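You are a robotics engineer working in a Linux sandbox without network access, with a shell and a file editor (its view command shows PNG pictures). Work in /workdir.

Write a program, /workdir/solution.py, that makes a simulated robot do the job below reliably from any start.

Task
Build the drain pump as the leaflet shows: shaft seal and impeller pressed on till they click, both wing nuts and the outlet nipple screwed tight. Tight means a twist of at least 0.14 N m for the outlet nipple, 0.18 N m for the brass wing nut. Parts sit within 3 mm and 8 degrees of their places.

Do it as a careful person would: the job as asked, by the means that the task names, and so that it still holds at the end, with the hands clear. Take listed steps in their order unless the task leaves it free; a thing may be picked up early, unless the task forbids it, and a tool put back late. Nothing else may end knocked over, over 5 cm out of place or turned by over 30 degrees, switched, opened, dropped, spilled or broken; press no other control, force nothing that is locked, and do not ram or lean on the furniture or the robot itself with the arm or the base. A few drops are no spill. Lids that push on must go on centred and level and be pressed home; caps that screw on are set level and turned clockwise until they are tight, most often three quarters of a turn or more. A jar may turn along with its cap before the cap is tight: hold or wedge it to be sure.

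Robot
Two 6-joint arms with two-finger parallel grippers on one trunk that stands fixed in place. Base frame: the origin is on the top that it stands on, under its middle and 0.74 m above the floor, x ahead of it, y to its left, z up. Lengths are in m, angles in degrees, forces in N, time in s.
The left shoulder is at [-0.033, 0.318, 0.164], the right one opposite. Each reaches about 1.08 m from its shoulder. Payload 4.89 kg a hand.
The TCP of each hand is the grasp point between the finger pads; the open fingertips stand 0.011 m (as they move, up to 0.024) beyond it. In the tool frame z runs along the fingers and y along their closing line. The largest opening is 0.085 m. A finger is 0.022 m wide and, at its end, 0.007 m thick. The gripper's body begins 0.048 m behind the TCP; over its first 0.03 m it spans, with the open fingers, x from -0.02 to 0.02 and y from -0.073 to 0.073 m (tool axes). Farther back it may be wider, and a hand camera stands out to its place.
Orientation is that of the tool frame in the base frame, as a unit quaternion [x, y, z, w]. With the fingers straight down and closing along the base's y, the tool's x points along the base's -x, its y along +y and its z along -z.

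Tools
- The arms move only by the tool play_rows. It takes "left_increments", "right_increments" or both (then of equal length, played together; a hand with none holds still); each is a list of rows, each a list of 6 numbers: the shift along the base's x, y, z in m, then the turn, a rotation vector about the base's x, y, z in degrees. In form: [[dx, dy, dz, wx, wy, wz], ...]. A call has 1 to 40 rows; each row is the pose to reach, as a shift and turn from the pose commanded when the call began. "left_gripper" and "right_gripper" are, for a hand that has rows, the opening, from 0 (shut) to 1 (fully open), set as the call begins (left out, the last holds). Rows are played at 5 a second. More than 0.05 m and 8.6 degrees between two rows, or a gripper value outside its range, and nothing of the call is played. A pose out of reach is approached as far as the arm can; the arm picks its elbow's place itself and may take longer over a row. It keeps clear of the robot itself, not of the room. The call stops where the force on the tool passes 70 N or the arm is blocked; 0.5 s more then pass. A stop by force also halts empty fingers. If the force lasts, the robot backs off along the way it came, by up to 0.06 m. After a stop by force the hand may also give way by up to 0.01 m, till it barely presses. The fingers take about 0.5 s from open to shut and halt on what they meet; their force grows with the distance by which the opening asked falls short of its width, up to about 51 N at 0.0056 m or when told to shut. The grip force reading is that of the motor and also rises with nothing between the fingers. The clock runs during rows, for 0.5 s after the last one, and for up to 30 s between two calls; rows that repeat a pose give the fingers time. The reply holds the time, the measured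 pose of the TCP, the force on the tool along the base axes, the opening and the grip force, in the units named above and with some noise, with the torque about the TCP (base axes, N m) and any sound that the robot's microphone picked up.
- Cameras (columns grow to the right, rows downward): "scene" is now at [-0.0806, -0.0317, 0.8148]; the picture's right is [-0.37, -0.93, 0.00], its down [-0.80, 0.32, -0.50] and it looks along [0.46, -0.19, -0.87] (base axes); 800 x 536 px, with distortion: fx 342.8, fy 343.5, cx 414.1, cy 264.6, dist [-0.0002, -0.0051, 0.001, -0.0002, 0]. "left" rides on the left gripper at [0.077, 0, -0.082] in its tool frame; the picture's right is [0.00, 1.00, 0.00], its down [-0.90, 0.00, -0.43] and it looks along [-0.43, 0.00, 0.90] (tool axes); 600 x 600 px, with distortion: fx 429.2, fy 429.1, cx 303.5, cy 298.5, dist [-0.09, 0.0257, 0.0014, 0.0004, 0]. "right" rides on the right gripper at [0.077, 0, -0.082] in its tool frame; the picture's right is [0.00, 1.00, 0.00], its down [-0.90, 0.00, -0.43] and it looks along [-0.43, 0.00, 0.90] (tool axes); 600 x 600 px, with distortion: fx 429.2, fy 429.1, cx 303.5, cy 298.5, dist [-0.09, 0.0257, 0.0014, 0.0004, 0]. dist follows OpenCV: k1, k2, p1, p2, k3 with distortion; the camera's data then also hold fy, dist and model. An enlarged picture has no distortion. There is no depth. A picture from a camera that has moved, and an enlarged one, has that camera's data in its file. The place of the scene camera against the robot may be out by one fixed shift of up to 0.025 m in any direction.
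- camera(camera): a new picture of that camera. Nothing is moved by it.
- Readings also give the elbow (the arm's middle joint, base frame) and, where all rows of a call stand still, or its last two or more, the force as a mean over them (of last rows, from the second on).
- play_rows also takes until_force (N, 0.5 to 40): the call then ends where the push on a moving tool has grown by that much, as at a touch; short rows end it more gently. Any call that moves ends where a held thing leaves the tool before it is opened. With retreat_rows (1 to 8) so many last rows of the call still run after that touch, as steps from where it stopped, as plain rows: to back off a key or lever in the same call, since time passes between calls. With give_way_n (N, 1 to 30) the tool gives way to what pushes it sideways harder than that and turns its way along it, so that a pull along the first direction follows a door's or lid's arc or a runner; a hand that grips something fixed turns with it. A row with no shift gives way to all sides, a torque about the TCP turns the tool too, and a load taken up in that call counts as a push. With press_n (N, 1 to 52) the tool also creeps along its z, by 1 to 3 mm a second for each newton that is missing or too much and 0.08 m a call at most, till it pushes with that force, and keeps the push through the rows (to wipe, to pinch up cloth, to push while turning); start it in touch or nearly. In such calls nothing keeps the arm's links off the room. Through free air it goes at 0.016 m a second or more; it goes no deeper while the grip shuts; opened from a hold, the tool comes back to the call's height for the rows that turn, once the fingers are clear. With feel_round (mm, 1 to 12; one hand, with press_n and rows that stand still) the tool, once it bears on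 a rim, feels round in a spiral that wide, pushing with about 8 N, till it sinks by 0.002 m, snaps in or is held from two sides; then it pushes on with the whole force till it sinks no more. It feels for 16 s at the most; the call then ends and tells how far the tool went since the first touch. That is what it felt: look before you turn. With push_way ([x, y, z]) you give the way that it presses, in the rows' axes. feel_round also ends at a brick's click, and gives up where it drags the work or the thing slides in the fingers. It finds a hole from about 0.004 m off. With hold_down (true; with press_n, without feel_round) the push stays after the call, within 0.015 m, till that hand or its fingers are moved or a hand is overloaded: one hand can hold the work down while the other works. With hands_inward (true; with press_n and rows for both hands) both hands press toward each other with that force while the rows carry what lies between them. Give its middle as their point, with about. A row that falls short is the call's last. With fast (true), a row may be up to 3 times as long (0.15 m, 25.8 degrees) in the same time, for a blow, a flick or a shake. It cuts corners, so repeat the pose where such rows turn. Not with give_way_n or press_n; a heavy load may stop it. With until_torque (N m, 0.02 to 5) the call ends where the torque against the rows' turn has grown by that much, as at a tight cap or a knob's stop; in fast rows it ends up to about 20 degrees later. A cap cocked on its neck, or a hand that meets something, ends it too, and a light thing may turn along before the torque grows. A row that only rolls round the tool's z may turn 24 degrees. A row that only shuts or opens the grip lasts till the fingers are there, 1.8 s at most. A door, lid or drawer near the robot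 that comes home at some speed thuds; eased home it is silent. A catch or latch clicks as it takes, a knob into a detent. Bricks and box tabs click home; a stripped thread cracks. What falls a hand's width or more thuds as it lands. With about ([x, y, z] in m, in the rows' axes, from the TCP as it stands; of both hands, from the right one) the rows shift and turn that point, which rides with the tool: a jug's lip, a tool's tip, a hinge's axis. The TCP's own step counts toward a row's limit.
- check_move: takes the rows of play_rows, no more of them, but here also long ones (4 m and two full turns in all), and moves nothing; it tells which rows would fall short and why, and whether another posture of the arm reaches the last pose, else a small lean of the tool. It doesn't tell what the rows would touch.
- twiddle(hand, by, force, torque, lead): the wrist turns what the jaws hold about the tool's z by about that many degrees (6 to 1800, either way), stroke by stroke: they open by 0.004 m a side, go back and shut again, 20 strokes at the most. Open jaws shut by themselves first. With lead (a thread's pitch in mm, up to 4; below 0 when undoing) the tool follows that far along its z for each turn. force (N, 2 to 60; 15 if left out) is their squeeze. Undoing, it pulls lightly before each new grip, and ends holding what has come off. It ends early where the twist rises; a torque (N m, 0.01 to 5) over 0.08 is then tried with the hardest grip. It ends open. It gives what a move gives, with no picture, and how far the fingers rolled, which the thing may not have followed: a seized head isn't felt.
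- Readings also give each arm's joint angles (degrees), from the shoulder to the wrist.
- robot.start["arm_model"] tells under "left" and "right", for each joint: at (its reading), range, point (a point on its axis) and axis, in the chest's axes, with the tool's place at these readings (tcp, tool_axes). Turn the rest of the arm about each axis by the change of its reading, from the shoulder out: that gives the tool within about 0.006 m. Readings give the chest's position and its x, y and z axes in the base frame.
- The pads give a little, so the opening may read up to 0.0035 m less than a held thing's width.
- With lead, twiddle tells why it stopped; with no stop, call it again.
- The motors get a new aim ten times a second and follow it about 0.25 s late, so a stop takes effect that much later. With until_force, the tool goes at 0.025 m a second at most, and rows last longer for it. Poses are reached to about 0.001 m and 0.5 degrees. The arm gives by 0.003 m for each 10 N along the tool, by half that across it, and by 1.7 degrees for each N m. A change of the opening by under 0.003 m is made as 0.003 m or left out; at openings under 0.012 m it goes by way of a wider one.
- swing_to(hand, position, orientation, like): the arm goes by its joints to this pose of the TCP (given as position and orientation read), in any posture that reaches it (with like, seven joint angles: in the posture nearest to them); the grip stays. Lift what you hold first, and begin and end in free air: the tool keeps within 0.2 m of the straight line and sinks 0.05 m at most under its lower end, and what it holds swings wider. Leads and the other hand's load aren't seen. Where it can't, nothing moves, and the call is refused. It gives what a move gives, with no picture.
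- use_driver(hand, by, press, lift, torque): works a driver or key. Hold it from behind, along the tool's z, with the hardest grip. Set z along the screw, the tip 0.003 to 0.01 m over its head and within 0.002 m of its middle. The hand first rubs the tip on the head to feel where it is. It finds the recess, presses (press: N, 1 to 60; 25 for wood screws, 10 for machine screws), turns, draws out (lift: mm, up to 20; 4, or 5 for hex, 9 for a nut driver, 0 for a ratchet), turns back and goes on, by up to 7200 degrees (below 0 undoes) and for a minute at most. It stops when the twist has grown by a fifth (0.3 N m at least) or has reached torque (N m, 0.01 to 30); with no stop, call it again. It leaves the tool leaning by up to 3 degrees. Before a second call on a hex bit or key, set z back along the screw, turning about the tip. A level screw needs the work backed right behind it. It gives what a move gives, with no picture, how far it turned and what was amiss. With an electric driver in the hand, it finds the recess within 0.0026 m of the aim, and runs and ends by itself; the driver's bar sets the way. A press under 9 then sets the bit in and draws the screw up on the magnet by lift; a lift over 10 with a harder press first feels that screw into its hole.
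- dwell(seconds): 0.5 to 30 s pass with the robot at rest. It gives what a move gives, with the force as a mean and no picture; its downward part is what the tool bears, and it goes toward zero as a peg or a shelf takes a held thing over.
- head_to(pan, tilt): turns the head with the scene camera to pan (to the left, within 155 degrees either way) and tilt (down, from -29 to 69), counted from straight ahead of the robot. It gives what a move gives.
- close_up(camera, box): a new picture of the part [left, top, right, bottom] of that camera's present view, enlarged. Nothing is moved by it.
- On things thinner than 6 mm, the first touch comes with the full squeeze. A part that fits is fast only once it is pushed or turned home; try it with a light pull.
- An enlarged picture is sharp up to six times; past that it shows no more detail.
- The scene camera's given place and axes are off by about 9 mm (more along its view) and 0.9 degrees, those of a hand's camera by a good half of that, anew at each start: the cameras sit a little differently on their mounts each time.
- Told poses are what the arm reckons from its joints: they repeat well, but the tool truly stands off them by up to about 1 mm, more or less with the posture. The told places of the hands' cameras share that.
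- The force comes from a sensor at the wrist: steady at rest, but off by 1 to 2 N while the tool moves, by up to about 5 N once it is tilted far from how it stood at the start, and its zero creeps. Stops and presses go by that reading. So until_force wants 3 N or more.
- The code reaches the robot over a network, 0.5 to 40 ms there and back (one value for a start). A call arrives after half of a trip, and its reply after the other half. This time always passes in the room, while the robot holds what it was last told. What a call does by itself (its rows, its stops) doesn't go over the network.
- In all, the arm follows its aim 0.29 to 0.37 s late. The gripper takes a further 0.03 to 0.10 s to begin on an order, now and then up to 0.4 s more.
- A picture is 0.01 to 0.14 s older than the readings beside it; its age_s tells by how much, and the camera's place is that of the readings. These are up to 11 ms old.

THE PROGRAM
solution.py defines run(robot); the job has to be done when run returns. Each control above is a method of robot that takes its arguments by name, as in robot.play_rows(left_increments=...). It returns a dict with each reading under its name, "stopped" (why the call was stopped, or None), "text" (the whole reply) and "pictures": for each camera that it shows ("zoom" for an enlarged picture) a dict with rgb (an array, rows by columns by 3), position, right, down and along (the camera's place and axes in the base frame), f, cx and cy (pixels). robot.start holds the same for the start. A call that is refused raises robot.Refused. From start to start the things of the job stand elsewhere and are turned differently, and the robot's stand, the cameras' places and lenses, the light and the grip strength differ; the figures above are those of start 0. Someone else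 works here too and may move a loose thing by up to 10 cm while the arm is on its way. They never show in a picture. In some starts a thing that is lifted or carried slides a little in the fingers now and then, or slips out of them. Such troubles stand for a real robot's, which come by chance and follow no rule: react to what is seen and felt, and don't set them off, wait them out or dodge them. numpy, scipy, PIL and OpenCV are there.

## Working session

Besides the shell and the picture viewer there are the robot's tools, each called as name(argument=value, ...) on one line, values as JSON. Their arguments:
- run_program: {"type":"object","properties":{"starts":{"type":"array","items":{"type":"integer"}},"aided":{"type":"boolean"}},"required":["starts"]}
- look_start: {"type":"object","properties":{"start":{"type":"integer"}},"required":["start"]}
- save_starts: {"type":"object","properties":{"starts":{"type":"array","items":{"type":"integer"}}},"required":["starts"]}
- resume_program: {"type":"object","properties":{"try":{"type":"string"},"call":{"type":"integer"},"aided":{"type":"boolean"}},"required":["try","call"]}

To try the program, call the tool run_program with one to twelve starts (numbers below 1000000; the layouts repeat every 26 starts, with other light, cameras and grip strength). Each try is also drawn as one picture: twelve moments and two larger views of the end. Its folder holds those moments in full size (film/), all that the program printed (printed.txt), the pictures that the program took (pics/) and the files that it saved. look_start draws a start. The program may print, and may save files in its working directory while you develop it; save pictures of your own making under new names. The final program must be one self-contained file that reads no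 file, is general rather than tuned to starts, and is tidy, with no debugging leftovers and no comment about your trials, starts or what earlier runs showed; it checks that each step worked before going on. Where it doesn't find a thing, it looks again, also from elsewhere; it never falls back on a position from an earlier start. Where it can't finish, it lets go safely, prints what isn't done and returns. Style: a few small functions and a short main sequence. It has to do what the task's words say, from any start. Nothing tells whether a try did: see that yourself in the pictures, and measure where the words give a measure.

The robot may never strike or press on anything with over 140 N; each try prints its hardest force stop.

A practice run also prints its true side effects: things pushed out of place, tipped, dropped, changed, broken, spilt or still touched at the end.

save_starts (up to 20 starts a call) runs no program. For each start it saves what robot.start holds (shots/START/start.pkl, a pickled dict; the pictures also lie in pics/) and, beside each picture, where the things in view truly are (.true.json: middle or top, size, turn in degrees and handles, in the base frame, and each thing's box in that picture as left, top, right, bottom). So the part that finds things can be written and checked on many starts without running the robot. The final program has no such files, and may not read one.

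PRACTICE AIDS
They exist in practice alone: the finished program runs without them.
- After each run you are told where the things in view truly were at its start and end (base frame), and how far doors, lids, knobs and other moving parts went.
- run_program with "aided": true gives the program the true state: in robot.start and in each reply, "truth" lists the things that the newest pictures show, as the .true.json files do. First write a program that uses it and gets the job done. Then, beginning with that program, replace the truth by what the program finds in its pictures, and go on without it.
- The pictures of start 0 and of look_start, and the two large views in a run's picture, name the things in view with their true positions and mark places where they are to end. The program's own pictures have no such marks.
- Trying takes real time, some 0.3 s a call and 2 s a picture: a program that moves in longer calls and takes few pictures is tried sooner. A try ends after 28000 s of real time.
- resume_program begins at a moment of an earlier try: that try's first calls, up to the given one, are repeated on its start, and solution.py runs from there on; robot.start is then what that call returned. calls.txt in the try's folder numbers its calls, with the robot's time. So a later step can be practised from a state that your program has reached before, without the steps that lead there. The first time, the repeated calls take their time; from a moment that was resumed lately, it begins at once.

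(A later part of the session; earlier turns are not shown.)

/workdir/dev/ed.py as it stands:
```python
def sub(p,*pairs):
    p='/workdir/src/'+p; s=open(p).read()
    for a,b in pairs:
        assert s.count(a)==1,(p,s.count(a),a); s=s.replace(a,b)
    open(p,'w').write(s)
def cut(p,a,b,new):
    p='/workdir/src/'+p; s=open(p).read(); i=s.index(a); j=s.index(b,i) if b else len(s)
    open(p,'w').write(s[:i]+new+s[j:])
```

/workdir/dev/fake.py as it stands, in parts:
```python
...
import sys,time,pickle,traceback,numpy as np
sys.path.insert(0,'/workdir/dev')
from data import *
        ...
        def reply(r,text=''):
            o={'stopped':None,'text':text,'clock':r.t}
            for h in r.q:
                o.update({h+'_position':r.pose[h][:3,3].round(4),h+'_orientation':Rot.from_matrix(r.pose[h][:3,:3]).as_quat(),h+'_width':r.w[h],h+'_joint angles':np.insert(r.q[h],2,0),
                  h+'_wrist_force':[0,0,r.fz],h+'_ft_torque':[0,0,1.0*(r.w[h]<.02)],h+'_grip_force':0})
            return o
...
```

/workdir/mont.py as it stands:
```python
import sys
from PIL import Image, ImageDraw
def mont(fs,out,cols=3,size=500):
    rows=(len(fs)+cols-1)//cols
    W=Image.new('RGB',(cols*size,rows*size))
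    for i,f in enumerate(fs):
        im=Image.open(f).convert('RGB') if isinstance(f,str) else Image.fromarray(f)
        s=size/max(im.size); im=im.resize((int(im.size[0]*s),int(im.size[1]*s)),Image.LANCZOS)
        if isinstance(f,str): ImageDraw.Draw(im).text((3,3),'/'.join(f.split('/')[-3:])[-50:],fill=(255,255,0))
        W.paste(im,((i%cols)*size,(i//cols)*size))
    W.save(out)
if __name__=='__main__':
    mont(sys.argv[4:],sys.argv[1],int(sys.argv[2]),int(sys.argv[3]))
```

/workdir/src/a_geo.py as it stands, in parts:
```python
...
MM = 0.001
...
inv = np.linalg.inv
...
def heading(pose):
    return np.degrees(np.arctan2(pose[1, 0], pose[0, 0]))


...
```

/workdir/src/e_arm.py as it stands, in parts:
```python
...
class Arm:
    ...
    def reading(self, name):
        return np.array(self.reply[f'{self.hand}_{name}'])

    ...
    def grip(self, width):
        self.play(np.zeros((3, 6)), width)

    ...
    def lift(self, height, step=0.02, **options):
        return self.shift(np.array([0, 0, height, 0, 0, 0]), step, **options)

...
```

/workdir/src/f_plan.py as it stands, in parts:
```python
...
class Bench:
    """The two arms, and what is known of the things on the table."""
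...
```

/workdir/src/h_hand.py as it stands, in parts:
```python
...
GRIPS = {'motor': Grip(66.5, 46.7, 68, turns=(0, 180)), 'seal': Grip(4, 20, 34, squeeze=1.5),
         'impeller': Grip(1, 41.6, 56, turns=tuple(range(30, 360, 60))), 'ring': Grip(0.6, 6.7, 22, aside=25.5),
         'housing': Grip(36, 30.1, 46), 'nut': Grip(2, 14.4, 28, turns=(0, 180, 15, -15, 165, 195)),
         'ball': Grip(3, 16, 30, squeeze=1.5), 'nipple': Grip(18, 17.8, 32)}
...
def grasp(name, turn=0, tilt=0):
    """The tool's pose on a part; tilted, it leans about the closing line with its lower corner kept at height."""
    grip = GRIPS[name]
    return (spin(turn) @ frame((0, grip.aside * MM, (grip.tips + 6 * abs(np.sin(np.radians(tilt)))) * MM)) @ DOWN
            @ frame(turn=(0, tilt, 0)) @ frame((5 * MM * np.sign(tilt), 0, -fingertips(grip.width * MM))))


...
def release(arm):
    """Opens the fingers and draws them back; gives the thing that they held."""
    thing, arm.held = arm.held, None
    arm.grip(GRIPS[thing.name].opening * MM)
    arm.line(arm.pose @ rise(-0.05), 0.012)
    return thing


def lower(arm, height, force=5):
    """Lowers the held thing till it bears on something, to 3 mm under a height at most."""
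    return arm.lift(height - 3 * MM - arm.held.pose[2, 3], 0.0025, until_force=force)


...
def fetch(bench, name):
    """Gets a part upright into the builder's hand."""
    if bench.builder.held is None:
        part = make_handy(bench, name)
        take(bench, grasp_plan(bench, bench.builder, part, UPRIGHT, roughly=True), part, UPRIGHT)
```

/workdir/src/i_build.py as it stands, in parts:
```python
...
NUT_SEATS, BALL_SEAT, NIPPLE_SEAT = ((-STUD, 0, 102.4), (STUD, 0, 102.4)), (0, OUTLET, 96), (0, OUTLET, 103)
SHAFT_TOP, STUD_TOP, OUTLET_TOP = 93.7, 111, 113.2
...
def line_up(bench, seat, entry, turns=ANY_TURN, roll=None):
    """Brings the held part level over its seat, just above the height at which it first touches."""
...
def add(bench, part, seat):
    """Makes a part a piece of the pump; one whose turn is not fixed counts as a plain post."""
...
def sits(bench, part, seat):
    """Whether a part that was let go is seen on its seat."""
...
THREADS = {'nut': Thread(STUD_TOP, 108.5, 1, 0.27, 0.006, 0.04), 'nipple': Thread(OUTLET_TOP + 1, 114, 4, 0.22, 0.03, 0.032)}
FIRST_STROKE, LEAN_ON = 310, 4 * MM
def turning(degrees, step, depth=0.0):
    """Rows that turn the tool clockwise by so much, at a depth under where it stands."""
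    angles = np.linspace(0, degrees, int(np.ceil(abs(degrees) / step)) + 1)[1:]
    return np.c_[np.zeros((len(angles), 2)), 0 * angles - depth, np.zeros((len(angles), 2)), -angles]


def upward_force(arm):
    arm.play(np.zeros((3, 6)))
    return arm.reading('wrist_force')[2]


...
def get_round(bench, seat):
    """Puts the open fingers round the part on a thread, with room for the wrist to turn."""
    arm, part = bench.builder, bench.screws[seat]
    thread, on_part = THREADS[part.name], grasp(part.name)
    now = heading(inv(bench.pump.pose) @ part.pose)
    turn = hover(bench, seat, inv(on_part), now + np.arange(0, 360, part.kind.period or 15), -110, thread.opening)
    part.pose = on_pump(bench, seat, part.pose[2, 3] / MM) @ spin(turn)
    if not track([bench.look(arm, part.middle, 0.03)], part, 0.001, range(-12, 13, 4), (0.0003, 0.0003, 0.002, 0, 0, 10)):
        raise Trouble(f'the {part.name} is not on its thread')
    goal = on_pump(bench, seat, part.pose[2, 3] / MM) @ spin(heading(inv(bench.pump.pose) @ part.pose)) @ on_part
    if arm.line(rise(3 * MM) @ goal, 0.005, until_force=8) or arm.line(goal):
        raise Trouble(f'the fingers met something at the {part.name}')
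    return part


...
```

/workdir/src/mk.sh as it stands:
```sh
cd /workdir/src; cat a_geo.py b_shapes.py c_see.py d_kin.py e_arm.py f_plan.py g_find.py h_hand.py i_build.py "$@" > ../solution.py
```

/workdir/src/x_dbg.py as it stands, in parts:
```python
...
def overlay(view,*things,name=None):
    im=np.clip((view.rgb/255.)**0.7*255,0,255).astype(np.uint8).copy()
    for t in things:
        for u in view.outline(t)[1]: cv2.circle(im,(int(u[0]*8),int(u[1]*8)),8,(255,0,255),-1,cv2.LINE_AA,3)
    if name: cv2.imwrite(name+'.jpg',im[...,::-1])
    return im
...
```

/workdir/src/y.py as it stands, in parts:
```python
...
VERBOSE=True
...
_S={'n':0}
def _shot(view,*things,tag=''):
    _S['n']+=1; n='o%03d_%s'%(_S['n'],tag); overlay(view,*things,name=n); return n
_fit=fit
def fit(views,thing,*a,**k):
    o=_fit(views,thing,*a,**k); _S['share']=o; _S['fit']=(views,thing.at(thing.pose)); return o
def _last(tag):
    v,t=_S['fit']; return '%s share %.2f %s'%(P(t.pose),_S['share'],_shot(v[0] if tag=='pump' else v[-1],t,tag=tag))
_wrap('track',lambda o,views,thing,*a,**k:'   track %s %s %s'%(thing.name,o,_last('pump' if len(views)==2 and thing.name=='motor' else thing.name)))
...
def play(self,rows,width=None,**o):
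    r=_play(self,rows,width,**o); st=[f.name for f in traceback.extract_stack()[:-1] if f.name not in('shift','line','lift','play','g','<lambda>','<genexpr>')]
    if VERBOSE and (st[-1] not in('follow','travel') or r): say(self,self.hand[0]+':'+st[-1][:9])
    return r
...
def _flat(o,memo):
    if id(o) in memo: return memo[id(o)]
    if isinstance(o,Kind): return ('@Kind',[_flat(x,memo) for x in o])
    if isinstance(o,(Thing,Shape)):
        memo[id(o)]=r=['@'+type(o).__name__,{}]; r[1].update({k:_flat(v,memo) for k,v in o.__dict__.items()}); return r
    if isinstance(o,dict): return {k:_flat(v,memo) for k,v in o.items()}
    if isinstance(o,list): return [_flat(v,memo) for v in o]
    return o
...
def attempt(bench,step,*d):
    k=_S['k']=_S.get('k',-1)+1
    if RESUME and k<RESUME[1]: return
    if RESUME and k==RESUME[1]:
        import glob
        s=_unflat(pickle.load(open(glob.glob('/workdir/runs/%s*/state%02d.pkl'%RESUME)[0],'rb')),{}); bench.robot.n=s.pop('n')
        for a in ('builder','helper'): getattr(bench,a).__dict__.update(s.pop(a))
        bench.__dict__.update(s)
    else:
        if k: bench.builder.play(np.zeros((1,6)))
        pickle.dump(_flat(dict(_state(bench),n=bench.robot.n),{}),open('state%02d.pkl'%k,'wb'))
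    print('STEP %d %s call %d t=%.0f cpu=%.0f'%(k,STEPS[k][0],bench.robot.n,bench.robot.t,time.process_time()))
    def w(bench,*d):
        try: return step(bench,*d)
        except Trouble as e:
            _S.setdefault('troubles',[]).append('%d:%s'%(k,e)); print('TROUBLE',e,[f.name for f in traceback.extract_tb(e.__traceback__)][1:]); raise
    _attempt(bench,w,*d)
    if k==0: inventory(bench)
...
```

View /workdir/runs/027_start7/film.png

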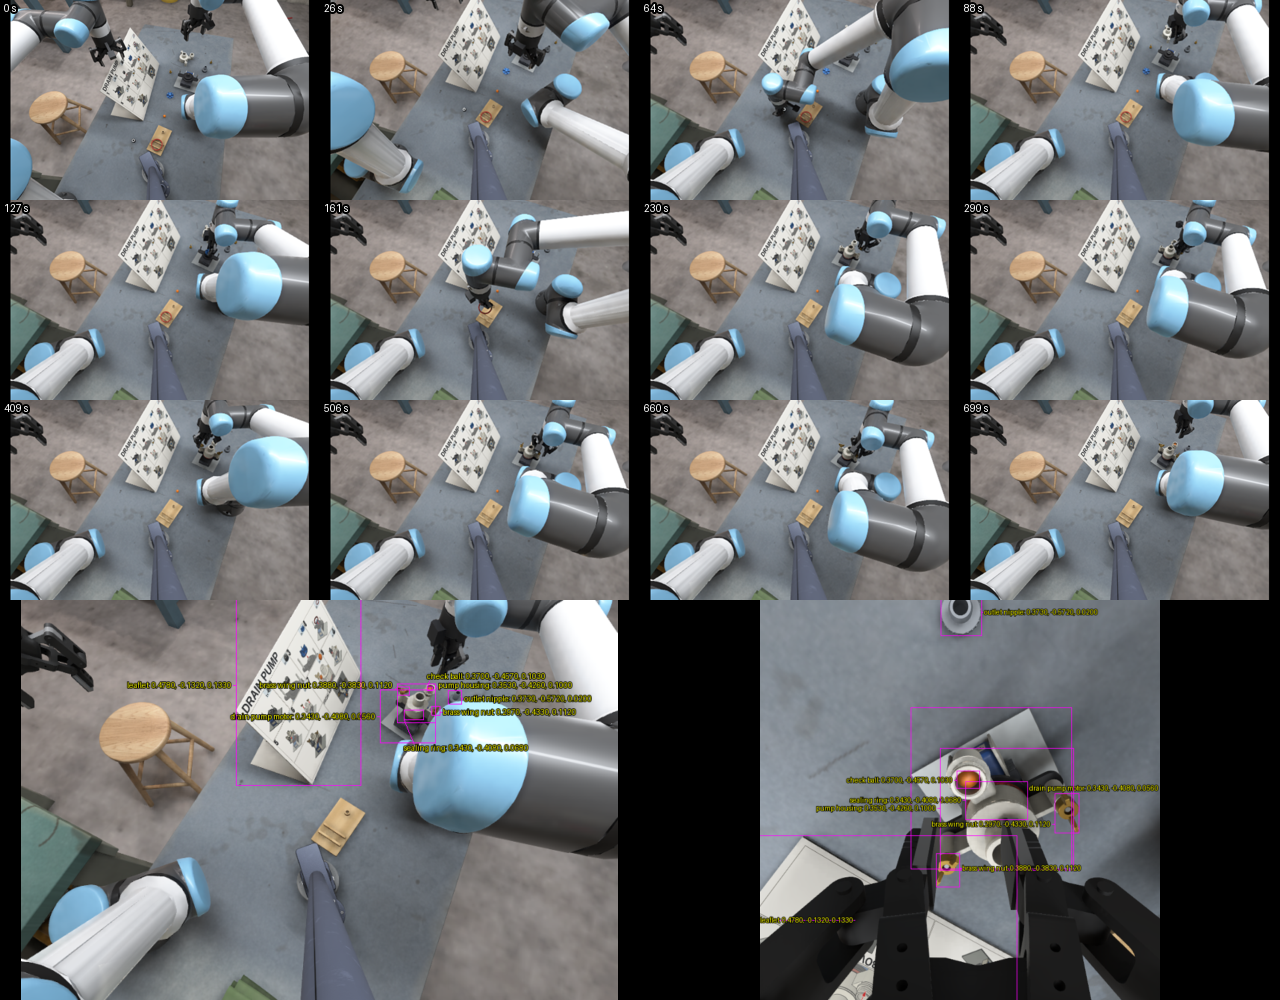

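```bash
cd /workdir/runs/027_start7 && grep "r:run_down" log.txt | cut -c1-150 | head -20; echo; sed -n '/o060_pump/,$p' log.txt | grep -v "recover\|r:grip\|upward\|get_round" | cut -c1-170 | head -130
```

```text
  r:run_down #199 t=269 (307.0 -451.5 132.5 | -0.3 lean 0.5) w=14.1 g=39 F=[-2.5 -2.7  0.2] T=[-0.08  0.17  0.01]  
  r:run_down #200 t=272 (308.3 -450.8 133.3 | 179.7 lean 0.3) w=40.0 g=0 F=[0.  0.5 0.1] T=[-0.07  0.01  0.  ]  
  r:run_down #201 t=276 (307.0 -451.1 132.8 | -0.1 lean 0.5) w=14.1 g=40 F=[-4.3 -2.2  0.6] T=[-0.03  0.23  0.02]  
  r:run_down #202 t=279 (308.4 -450.7 132.6 | 179.8 lean 0.3) w=40.0 g=0 F=[0.6 0.3 0. ] T=[-0.03  0.07  0.01]  
  r:run_down #203 t=283 (306.8 -450.9 132.1 | -0.2 lean 0.4) w=14.1 g=40 F=[-4.1 -1.9  1. ] T=[0.02 0.23 0.03]  
  r:run_down #204 t=286 (308.2 -450.7 131.9 | 179.5 lean 0.4) w=40.0 g=0 F=[0.5 0.2 0.4] T=[-0.02  0.07 -0.01]  
  r:run_down #205 t=290 (307.5 -451.5 131.5 | -0.1 lean 0.4) w=14.1 g=39 F=[-4.5 -3.6  0.8] T=[0.01 0.22 0.01]  
  r:run_down #206 t=294 (308.4 -450.6 131.3 | 179.8 lean 0.3) w=40.0 g=0 F=[0.5 0.2 0.2] T=[-0.02  0.07  0.  ]  
  r:run_down #207 t=297 (307.7 -451.1 130.9 | -0.1 lean 0.2) w=14.1 g=40 F=[0.1 0.3 0.4] T=[-0.05  0.06  0.03]  
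  r:run_down #208 t=300 (308.2 -451.0 131.2 | 179.7 lean 0.3) w=40.0 g=0 F=[ 0.2 -0.1  0.2] T=[0.02 0.02 0.01]  
  r:run_down #209 t=304 (307.6 -451.1 130.7 | -0.2 lean 0.6) w=14.1 g=40 F=[-4.7 -1.3  0.5] T=[-0.09  0.11  0.04]  
  r:run_down #210 t=308 (308.1 -450.9 130.4 | 179.7 lean 0.3) w=40.0 g=0 F=[0.8 0.  0.5] T=[0.   0.12 0.  ]  
  r:run_down #211 t=311 (307.6 -451.3 130.0 | -0.3 lean 0.4) w=14.1 g=39 F=[-3.2  1.4  0.7] T=[-0.17  0.11  0.03]  
  r:run_down #212 t=315 (308.3 -450.6 130.5 | 179.7 lean 0.1) w=40.0 g=0 F=[0.6 0.2 0.4] T=[-0.02  0.1   0.  ]  
  r:run_down #213 t=318 (306.8 -451.1 129.8 | -0.3 lean 0.5) w=14.1 g=40 F=[-5.2 -1.6  0.4] T=[-0.07  0.1   0.04]  
  r:run_down #214 t=322 (308.1 -450.7 129.4 | 179.8 lean 0.3) w=40.0 g=0 F=[0.8 0.2 0.5] T=[-0.03  0.12  0.01]  
  r:run_down #215 t=325 (307.1 -451.3 129.3 | 58.9 lean 0.6) w=14.1 g=40 F=[-4.5 -2.1  1.1] T=[-0.04  0.17  0.03]  
  r:run_down #217 t=329 (308.2 -450.4 179.8 | 58.9 lean 0.3) w=40.0 g=0 F=[0.4 0.4 0.1] T=[-0.06  0.07 -0.01]  
  r:run_down #260 t=391 (387.4 -384.1 134.6 | 10.8 lean 0.4) w=14.7 g=40 F=[-1.5 -2.7  3.2] T=[-0.04  0.12  0.04]  
  r:run_down #261 t=395 (387.9 -383.3 134.1 | -169.0 lean 0.3) w=40.0 g=0 F=[0.5 0.4 0.5] T=[-0.07  0.08  0.  ]  

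   track motor True (347.4 -416.8 0.0 | 40.2 lean 0.0) share 0.87 o060_pump
   track nut True (387.3 -382.9 103.2 | -45.5 lean 0.0) share 0.54 o061_nut
  r:tighten #328 t=524 (387.2 -382.8 129.9 | -45.6 lean 0.3) w=14.4 g=40 F=[-3.8  1.6 15.1] T=[-0.04  0.1   0.03]  
  r:tighten #329 t=525 (387.3 -382.8 129.8 | -52.0 lean 0.4) w=14.4 g=40 F=[-3.6  1.4 14.4] T=[-0.03  0.12  0.03]  
  r:tighten #330 t=527 (387.5 -382.7 129.7 | -81.5 lean 0.3) w=14.4 g=40 F=[-4.   1.5 14.6] T=[-0.01  0.1   0.05]  
  r:tighten #331 t=529 (387.5 -382.8 129.6 | -111.6 lean 0.2) w=14.4 g=40 F=[-0.7  0.6 13.8] T=[-0.05  0.08  0.05]  
  r:tighten #332 t=531 (387.7 -382.8 129.4 | -141.7 lean 0.2) w=14.4 g=40 F=[-0.8  0.6 13.6] T=[-0.09  0.07  0.03]  
  r:tighten #333 t=533 (387.4 -383.0 129.3 | -171.4 lean 0.2) w=14.4 g=40 F=[-0.4  0.  13.1] T=[-0.06  0.03  0.03]  
  r:tighten #334 t=534 (387.3 -383.0 129.3 | -170.9 lean 0.2) w=14.4 g=40 F=[ 3.1 -0.6  1. ] T=[-0.13 -0.01  0.03]  
  r:tighten #336 t=537 (386.5 -382.5 179.6 | -170.9 lean 0.5) w=40.0 g=0 F=[0.5 0.8 0.1] T=[-0.12  0.07 -0.01]  
   track motor True (347.9 -416.4 0.0 | 40.7 lean 0.0) share 0.87 o062_pump
   track nut False (308.1 -450.6 103.4 | -46.8 lean 0.0) share 0.42 o063_nut
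   track motor True (347.4 -416.6 0.0 | 40.6 lean 0.0) share 0.89 o064_pump
   track nut True (387.3 -382.8 103.3 | 170.6 lean 0.0) share 0.82 o065_nut
  r:tighten #352 t=558 (386.8 -382.5 130.0 | 170.6 lean 0.3) w=14.7 g=40 F=[-3.3  0.9 14.8] T=[-0.16  0.13 -0.01]  
  r:tighten #353 t=559 (386.8 -382.5 129.9 | 164.6 lean 0.2) w=14.7 g=40 F=[-3.9  0.8 17.3] T=[-0.11  0.17  0.02]  
  r:tighten #354 t=561 (386.9 -382.3 129.8 | 135.0 lean 0.1) w=14.7 g=40 F=[-3.2  0.5 14.8] T=[-0.12  0.17  0.04]  
  r:tighten #355 t=563 (387.1 -382.1 129.7 | 105.0 lean 0.1) w=14.7 g=40 F=[-3.3  0.9 14.5] T=[-0.11  0.17  0.05]  
  r:tighten #356 t=564 (387.4 -382.3 128.3 | 74.7 lean 0.1) w=14.1 g=40 F=[-2.4  0.  11.4] T=[-0.08  0.16  0.04]  
  r:tighten #357 t=566 (387.5 -382.5 128.0 | 45.2 lean 0.2) w=14.1 g=40 F=[-2.  -0.4 11. ] T=[-0.08  0.15  0.15]  
  r:tighten #358 t=568 (387.4 -382.4 128.1 | 45.8 lean 0.3) w=14.1 g=40 F=[1.1 0.2 0.1] T=[-0.03 -0.04  0.09]  
  r:tighten #360 t=572 (386.8 -382.2 179.0 | 45.8 lean 0.3) w=40.0 g=0 F=[0.4 0.3 0.2] T=[-0.06  0.05 -0.01]  
   track motor True (348.1 -415.8 0.0 | 40.9 lean 0.0) share 0.78 o066_pump
   track nut True (308.4 -450.2 103.5 | -45.6 lean 0.0) share 0.47 o067_nut
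  r:tighten #371 t=590 (308.4 -450.8 130.3 | -45.4 lean 0.3) w=14.7 g=40 F=[-5.1 -0.4 14.8] T=[-0.09  0.22 -0.04]  
  r:tighten #372 t=591 (308.5 -451.1 129.9 | -51.6 lean 0.3) w=14.4 g=40 F=[-4.8 -1.4 13.3] T=[-0.21  0.18 -0.02]  
  r:tighten #373 t=593 (308.0 -451.6 129.4 | -81.2 lean 0.4) w=14.1 g=40 F=[-5.4 -1.1 11.7] T=[-0.15  0.1   0.07]  
  r:tighten #374 t=595 (307.6 -451.3 129.3 | -111.3 lean 0.5) w=14.1 g=40 F=[-9.4 -3.  12.5] T=[-0.2   0.21  0.04]  
  r:tighten #375 t=597 (307.1 -451.0 129.2 | -141.5 lean 0.4) w=14.1 g=40 F=[-9.   1.1 12.1] T=[-0.23  0.14  0.09]  
  r:tighten #376 t=599 (306.9 -450.2 128.9 | -171.3 lean 0.5) w=14.1 g=39 F=[-11.6   1.4  13.2] T=[-0.15  0.21  0.04]  
  r:tighten #377 t=600 (307.5 -450.5 129.2 | -170.9 lean 0.5) w=14.1 g=40 F=[-2.7 -2.2  0.6] T=[-0.04  0.21  0.  ]  
  r:tighten #379 t=604 (308.3 -450.2 180.0 | -170.8 lean 0.3) w=40.0 g=0 F=[-0.2  0.6  0.2] T=[-0.09 -0.03 -0.01]  
   track motor True (347.8 -416.5 0.0 | 40.8 lean 0.0) share 0.79 o068_pump
   track nut True (387.6 -382.3 102.6 | -120.1 lean 0.0) share 0.57 o069_nut
  r:tighten #389 t=615 (387.8 -381.9 128.7 | -119.9 lean 0.1) w=14.7 g=39 F=[-2.8  1.7 14.6] T=[-0.09  0.11 -0.03]  
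  r:tighten #390 t=616 (387.9 -381.9 128.2 | -126.1 lean 0.2) w=14.4 g=40 F=[-2.8  1.6 12.8] T=[-0.15  0.09 -0.05]  
  r:tighten #391 t=618 (388.3 -382.2 127.5 | -155.0 lean 0.3) w=14.4 g=40 F=[ 0.7 -0.4 11.3] T=[-0.04 -0.14  0.47]  
  r:tighten #392 t=619 (388.0 -382.2 127.7 | -154.6 lean 0.3) w=14.4 g=40 F=[ 5.  -1.2  0.7] T=[-0.12 -0.02  0.29]  
  r:tighten #394 t=623 (387.4 -381.8 177.8 | -155.2 lean 0.3) w=40.0 g=0 F=[0.4 1.  0.2] T=[-0.17  0.07  0.  ]  
   track motor True (343.5 -407.1 0.0 | 32.4 lean 0.0) share 0.65 o070_pump
   track nut False (299.2 -435.1 103.1 | -167.9 lean 0.0) share 0.20 o071_nut
   track motor True (342.6 -408.1 0.0 | 29.3 lean 0.0) share 0.83 o072_pump
   track nut True (388.3 -382.3 102.8 | -147.9 lean 0.0) share 0.52 o073_nut
  r:tighten #410 t=639 (388.1 -382.5 128.8 | -147.7 lean 0.1) w=14.1 g=40 F=[-3.4  2.8 14.9] T=[-0.17  0.17 -0.05]  
  r:tighten #411 t=640 (388.2 -382.4 128.5 | -153.2 lean 0.2) w=14.1 g=40 F=[-2.4  2.2 12.6] T=[-0.06  0.15  0.32]  
  r:tighten #412 t=642 (388.2 -382.4 128.5 | -152.9 lean 0.2) w=14.1 g=40 F=[1.  0.6 0.8] T=[-0.06  0.07 -0.1 ]  
  r:tighten #414 t=644 (388.2 -382.3 179.0 | -152.8 lean 0.2) w=40.0 g=0 F=[0.3 1.3 0. ] T=[-0.17  0.05  0.  ]  
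   track motor True (343.3 -408.0 0.0 | 29.4 lean 0.0) share 0.87 o074_pump
   track nut True (297.7 -433.7 103.3 | 169.6 lean 0.0) share 0.49 o075_nut
  r:tighten #424 t=655 (297.5 -433.2 129.1 | 169.6 lean 0.3) w=14.1 g=40 F=[-7.4  4.4 15.1] T=[0.03 0.2  0.02]  
  r:tighten #425 t=657 (297.6 -433.2 129.1 | 163.7 lean 0.1) w=14.1 g=40 F=[-8.6  4.7 15.7] T=[-0.04  0.04  0.13]  
  r:tighten #426 t=658 (297.7 -433.3 129.0 | 138.9 lean 0.1) w=14.1 g=40 F=[-7.6  4.7 15. ] T=[-0.04  0.13  0.13]  
  r:tighten #427 t=660 (297.7 -433.3 128.9 | 114.1 lean 0.2) w=14.1 g=40 F=[-4.8  4.5 15.7] T=[-0.06  0.03  0.12]  
  r:tighten #428 t=662 (297.7 -433.4 128.8 | 87.6 lean 0.3) w=14.1 g=40 F=[-3.9  3.9 13.6] T=[-0.23  0.07  0.38]  
  r:tighten #429 t=663 (297.7 -433.4 128.8 | 87.9 lean 0.3) w=14.1 g=40 F=[-0.8  1.4  1.9] T=[-0.04  0.03  0.  ]  
  r:tighten #431 t=666 (297.7 -433.4 179.5 | 88.1 lean 0.3) w=40.0 g=0 F=[ 0.2  0.7 -0.4] T=[-0.12  0.02 -0.01]  
  r:attempt #432 t=667 (297.7 -433.5 179.4 | 88.1 lean 0.3) w=40.0 g=0 F=[ 0.3  0.7 -0.4] T=[-0.11  0.04 -0.01]  
STEP 13 put the ball in call 432 t=667 cpu=33
   track ball True (220.7 -182.2 0.0 | 5.0 lean 0.0) share 1.00 o076_ball
   track ball True (220.8 -182.1 0.0 | 5.1 lean 0.0) share 0.73 o077_ball
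  r:take    #441 t=679 (220.9 -181.9 30.2 | -145.1 lean 0.3) w=30.1 g=0 F=[-0.1  0.6  0.9] T=[-0.08 -0.01  0.02]  
  r:take    #442 t=680 (221.0 -182.1 27.2 | -144.6 lean 0.4) w=30.1 g=0 F=[0.1 0.8 0.7] T=[-0.12  0.02  0.01]  
  r:take    #444 t=684 (220.6 -182.0 76.8 | -144.6 lean 0.4) w=16.0 g=3 F=[0.3 0.9 0. ] T=[-0.13  0.06  0.01]  
   holds ball True (220.7 -182.3 50.4 | 5.3 lean 0.0) share 1.00 o078_held hold (-0.0 0.3 26.4 | -150.0 lean 0.4)
   holds ball True (370.7 -457.0 143.2 | 59.3 lean 0.0) share 1.00 o079_held hold (0.3 0.2 26.8 | -150.0 lean 0.0)
   track motor True (342.7 -407.4 0.0 | 29.3 lean 0.0) share 0.84 o080_pump
  r:line_up #451 t=691 (370.9 -456.8 148.0 | -90.6 lean 0.0) w=16.0 g=4 F=[0.  0.9 0.7] T=[-0.13  0.    0.01]  
   holds ball True (370.7 -457.4 121.6 | 59.4 lean 0.0) share 1.00 o081_held hold (0.6 0.1 26.4 | -150.0 lean 0.0)
   track motor True (342.8 -407.8 0.0 | 28.9 lean 0.0) share 0.88 o082_pump
  r:line_up #455 t=692 (370.1 -456.2 142.0 | -91.2 lean 0.0) w=16.0 g=4 F=[-0.2  0.5  0.7] T=[-0.09 -0.03  0.02]  
  r:lower   #456 t=693 (370.0 -456.4 138.2 | -91.1 lean 0.0) w=16.0 g=4 F=[0.1 0.4 1.3] T=[-0.1  -0.01  0.  ] stopped in row 5 (right hand): the force on the tool changed
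  r:release #458 t=697 (370.1 -456.4 188.4 | -91.1 lean 0.0) w=30.1 g=0 F=[ 0.1  0.7 -0.5] T=[-0.1   0.03  0.01]  
   sits ball False (370.0 -457.3 96.0 | 28.9 lean 0.0) share 0.00 o083_sits
TROUBLE the ball does not lie in the outlet ['lay_ball']
Traceback (most recent call last):
  File "solution.py", line 1731, in run
    try: _run(robot)
         ~~~~^^^^^^^
  File "solution.py", line 1627, in run
    attempt(bench, *steps[0][1:])
    ~~~~~~~^^^^^^^^^^^^^^^^^^^^^^
  File "solution.py", line 1726, in attempt
    _attempt(bench,w,*d)
    ~~~~~~~~^^^^^^^^^^^^
  File "solution.py", line 1598, in attempt
    return step(bench, *details)
  File "solution.py", line 1723, in w
    try: return step(bench,*d)
                ~~~~^^^^^^^^^^
  File "solution.py", line 1440, in lay_ball
    fetch(bench, 'ball')
    ~~~~~^^^^^^^^^^^^^^^
  File "solution.py", line 1303, in fetch
    part = make_handy(bench, name)
  File "solution.py", line 1292, in make_handy
    relocate(bench, things[0])
                    ~~~~~~^^^
IndexError: list index out of range
```

```bash
cd /workdir/runs/027_start7 && python3 ../../mont.py ../../v/m1.png 4 380 o045_nut.jpg o057_nut.jpg o063_nut.jpg o067_nut.jpg o071_nut.jpg o075_nut.jpg o083_sits.jpg o070_pump.jpg o023_held.jpg o026_held.jpg o029_nut.jpg o022_ring.jpg
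```

```text
(no output)
```

View /workdir/v/m1.png

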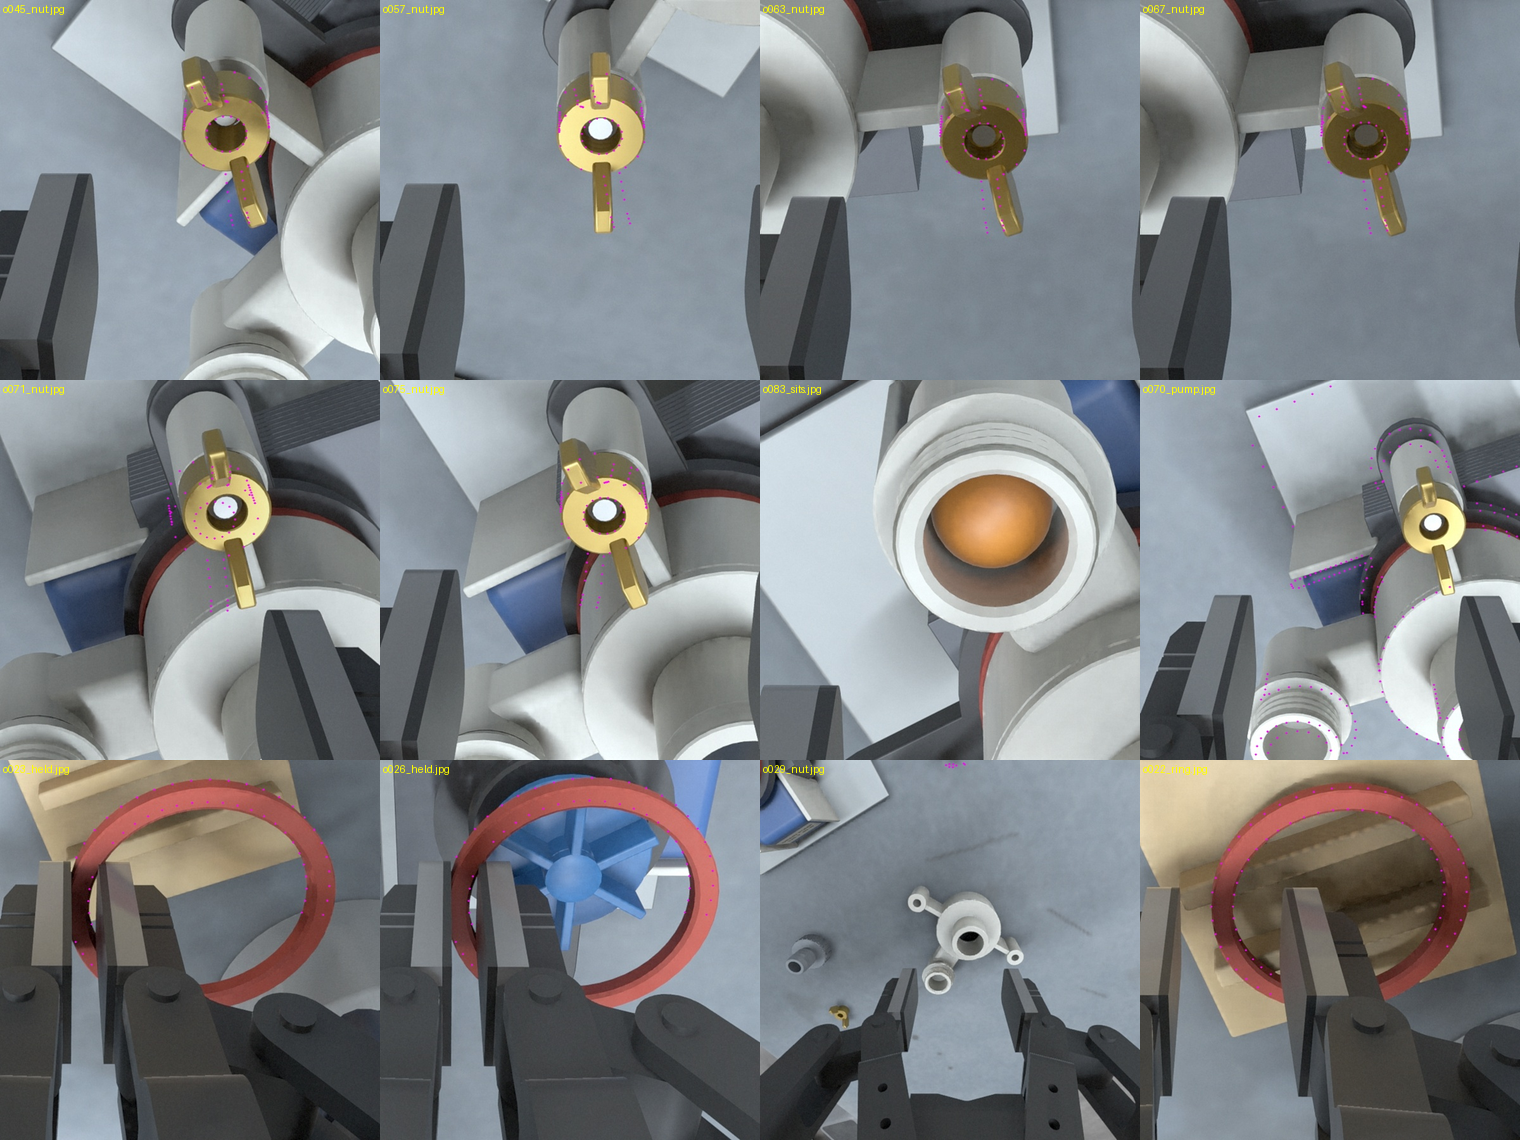

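```bash
cd /workdir && ls runs/027_start7/pics | sed -n '1,6p;60,66p'; cat dev/data.py; head -5 runs/027_start7/calls.txt | cut -c1-200
python3 - <<'EOF'
import sys; sys.path.insert(0,'/workdir/dev')
from ed import *
sub('i_build.py',("range(-12, 13, 4), (0.0003","range(-45, 45, 3), (0.0003"))
sub('y.py',("""def _shot(view,*things,tag=''):
    _S['n']+=1; n='o%03d_%s'%(_S['n'],tag); overlay(view,*things,name=n); return n""",
"""def _shot(view,*things,tag=''):
    _S['n']+=1; n='o%03d_%s'%(_S['n'],tag); overlay(view,*things,name=n)
    pickle.dump(([dict({k:x for k,x in v.__dict__.items() if k not in('rgb','tones','fields','screens')},screens=[_flat(t,{}) for t in v.screens]) for v in _S['fit'][0]],_flat(things[0],{})),open(n+'.pkl','wb')); return n
_look=Bench.look
def look(self,*a):
    v=_look(self,*a); v.call=self.robot.n-_S.get('base',0); return v
Bench.look=look"""),("bench.robot.n=s.pop('n')","bench.robot.n=s.pop('n')"))
EOF
cat > src/z.py <<'EOF'
RESUME=('027',12)
def tighten(bench, seat, most):
    arm = bench.builder
    part = get_round(bench, seat)
    thread, turned, twist = THREADS[part.name], 0, 0.05
    upward_force(arm)
    free = arm.reading('ft_torque')[2]
    arm.grip(0)
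    arm.lift(-LEAN_ON - MM)
    log=[]
    global VERBOSE; VERBOSE=False
    while twist < thread.twist and turned < most:
        step = 6
        rows = turning(step, 10)
        arm.play(np.vstack([rows, rows[-1], rows[-1]]))
        turned, twist = turned + step, arm.reading('ft_torque')[2] - free
        log.append('%.2f'%twist)
    print('CURVE',seat[0],'from %.0f to %.0f'%(heading(part.pose),heading(arm.pose)),'free',free,' '.join(log))
    if seat[0]>0 and not _S.get('txt'): print(arm.reply['text']); _S['txt']=1
    arm.play([(0, 0, LEAN_ON + MM, 0, 0, 1)] * 2)
    part.pose = arm.pose @ inv(grasp(part.name))
    arm.grip(thread.opening)
    arm.lift(0.05)
    return twist >= thread.twist
def tighten_nuts(bench):
    tight = []
    for seat in NUT_SEATS[::-1] * 8:
        tight.append(tighten(bench, seat, 120))
        if tight[-4:] == [True]*4:
            return
def lay_ball(bench):
    arm = bench.builder
    global VERBOSE; VERBOSE=True
    fetch(bench, 'ball')
    line_up(bench, BALL_SEAT, OUTLET_TOP)
    lower(arm, (OUTLET_TOP - GRIPS['ball'].tips) * MM, force=4)
    ball = release(arm)
    sits(bench, ball, BALL_SEAT)
    add(bench, ball, BALL_SEAT)
STEPS=STEPS[:12]+(('nuts',tighten_nuts),('ball',lay_ball))+STEPS[14:]
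EOF
sh src/mk.sh x_dbg.py y.py z.py
```

```text
000_left.json
000_left.png
000_right.json
000_right.png
000_scene.json
000_scene.png
089_zoom.png
095_zoom.json
095_zoom.png
098_zoom.json
098_zoom.png
099_zoom.json
099_zoom.png
import pickle,glob,cv2,numpy as np,sys
sys.path.insert(0,'/workdir')
from layouts import L
def lib(*names):
    g={}
    for n in names: exec(compile(open(f'/workdir/src/{n}.py').read(),n,'exec'),g)
    return g
def undist(p):
    if 'dist' not in p: return p
    K=np.array([[p['f'],0,p['cx']],[0,p['fy'],p['cy']],[0,0,1]]); K2=K.copy(); K2[1,1]=p['f']
    q=dict(p); q['rgb']=cv2.undistort(p['rgb'],K,np.array(p['dist']),None,K2); return q
SURV={int(f.split('start')[1].split('/')[0]):f for f in glob.glob('/workdir/runs/00[89]_start*/survey.pkl')}
def survey(s):
    import kin
    st=pickle.load(open(f'/workdir/shots/{s}/start.pkl','rb')); q={}; out=[]
    qof=lambda h,p:kin.ik(h,p,kin.down(np.array(0.)))[0]
    for h in kin.SIDE: q[h]=qof(h,np.array(st[h+'_position'])*[1,1,0]+[0,0,.39])
    q1=q['right'][0]
    for i,(k,p,r) in enumerate(pickle.load(open(SURV[s],'rb'))[0]):
        if k=='right': q[k]=qof(k,[.44,-.42,.39]); q[k][0]=q1; q[k][5]=(-135,-45,45,135)[i-5]
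        if k=='left': q[k][5]=(0,80)[i-9]
        out.append((k,undist(p),{h+'_joint angles':np.insert(q[h],2,0) for h in q}))
    return out
def truth(s,name): return [t for t in L[s] if t['name'].endswith(name)]
def mkview(g,k,p,r):
    q={h:np.delete(np.array(r[h+'_joint angles'],float),2) for h in ('left','right')}
    B={h:g['body'](h,q[h],0.085)[0] for h in q}; tool=None
    if k in B: tool=g['links'](k,q[k])[-1][0]; B[k]=B[k][:38]
    return g['View'](p,np.zeros(6),np.vstack([*B.values(),g['MAST']]),tool,0.085)
def tpose(g,t):
    pose=g['frame']((*t['centre'][:2],t['foot_top_z'][0]),(0,0,t['yaw']))
    return pose@g['frame']({'housing':(0,0.0215,0),'board':(.04,0,0)}.get(t['name'].split()[-1],(0,0,0)))
def tr(s,name):
    return truth(s,{'ring':'sealing ring'}.get(name,name))
1 1.1 s play_rows
2 2.1 s play_rows
3 3.8 s play_rows
4 5.8 s play_rows
5 7.0 s head_to
```

resume_program(try="027_start7", call=279)

```text
start 7: the program ran to its end; ended at 1097 s after 495 calls; force stops 0; side effects: none; picture: runs/028_start7/film.png
truly, at the start (base frame, m): drain pump motor middle [0.347, -0.416, 0.056], turned 39.0 degrees; sealing ring middle [0.101, -0.072, 0.022], turned -54.0 degrees; pump housing middle [0.517, -0.526, 0.029], turned -18.0 degrees; check ball middle [0.221, -0.182, 0.008], turned 40.0 degrees; shaft seal middle [0.182, 0.022, 0.006], turned -175.0 degrees; impeller middle [0.324, -0.279, 0.007], turned 58.0 degrees; brass wing nut middle [0.473, -0.371, 0.009], turned 158.0 degrees; brass wing nut middle [0.405, -0.65, 0.009], turned 130.0 degrees; outlet nipple middle [0.373, -0.572, 0.02], turned -144.0 degrees; leaflet middle [0.478, -0.132, 0.133], turned -41.0 degrees
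truly, at the end (base frame, m): drain pump motor middle [0.351, -0.419, 0.056], turned 39.0 degrees; sealing ring middle [0.351, -0.419, 0.068], turned 43.0 degrees; pump housing middle [0.364, -0.435, 0.1], turned 39.0 degrees; impeller middle [0.351, -0.419, 0.091], turned -22.0 degrees; brass wing nut middle [0.31, -0.452, 0.112], turned -9.0 degrees; brass wing nut middle [0.391, -0.386, 0.112], turned -179.0 degrees; outlet nipple middle [0.386, -0.462, 0.123], turned -134.0 degrees; leaflet middle [0.478, -0.132, 0.133], turned -41.0 degrees
END t=1097 pics=66 cpu=12
```

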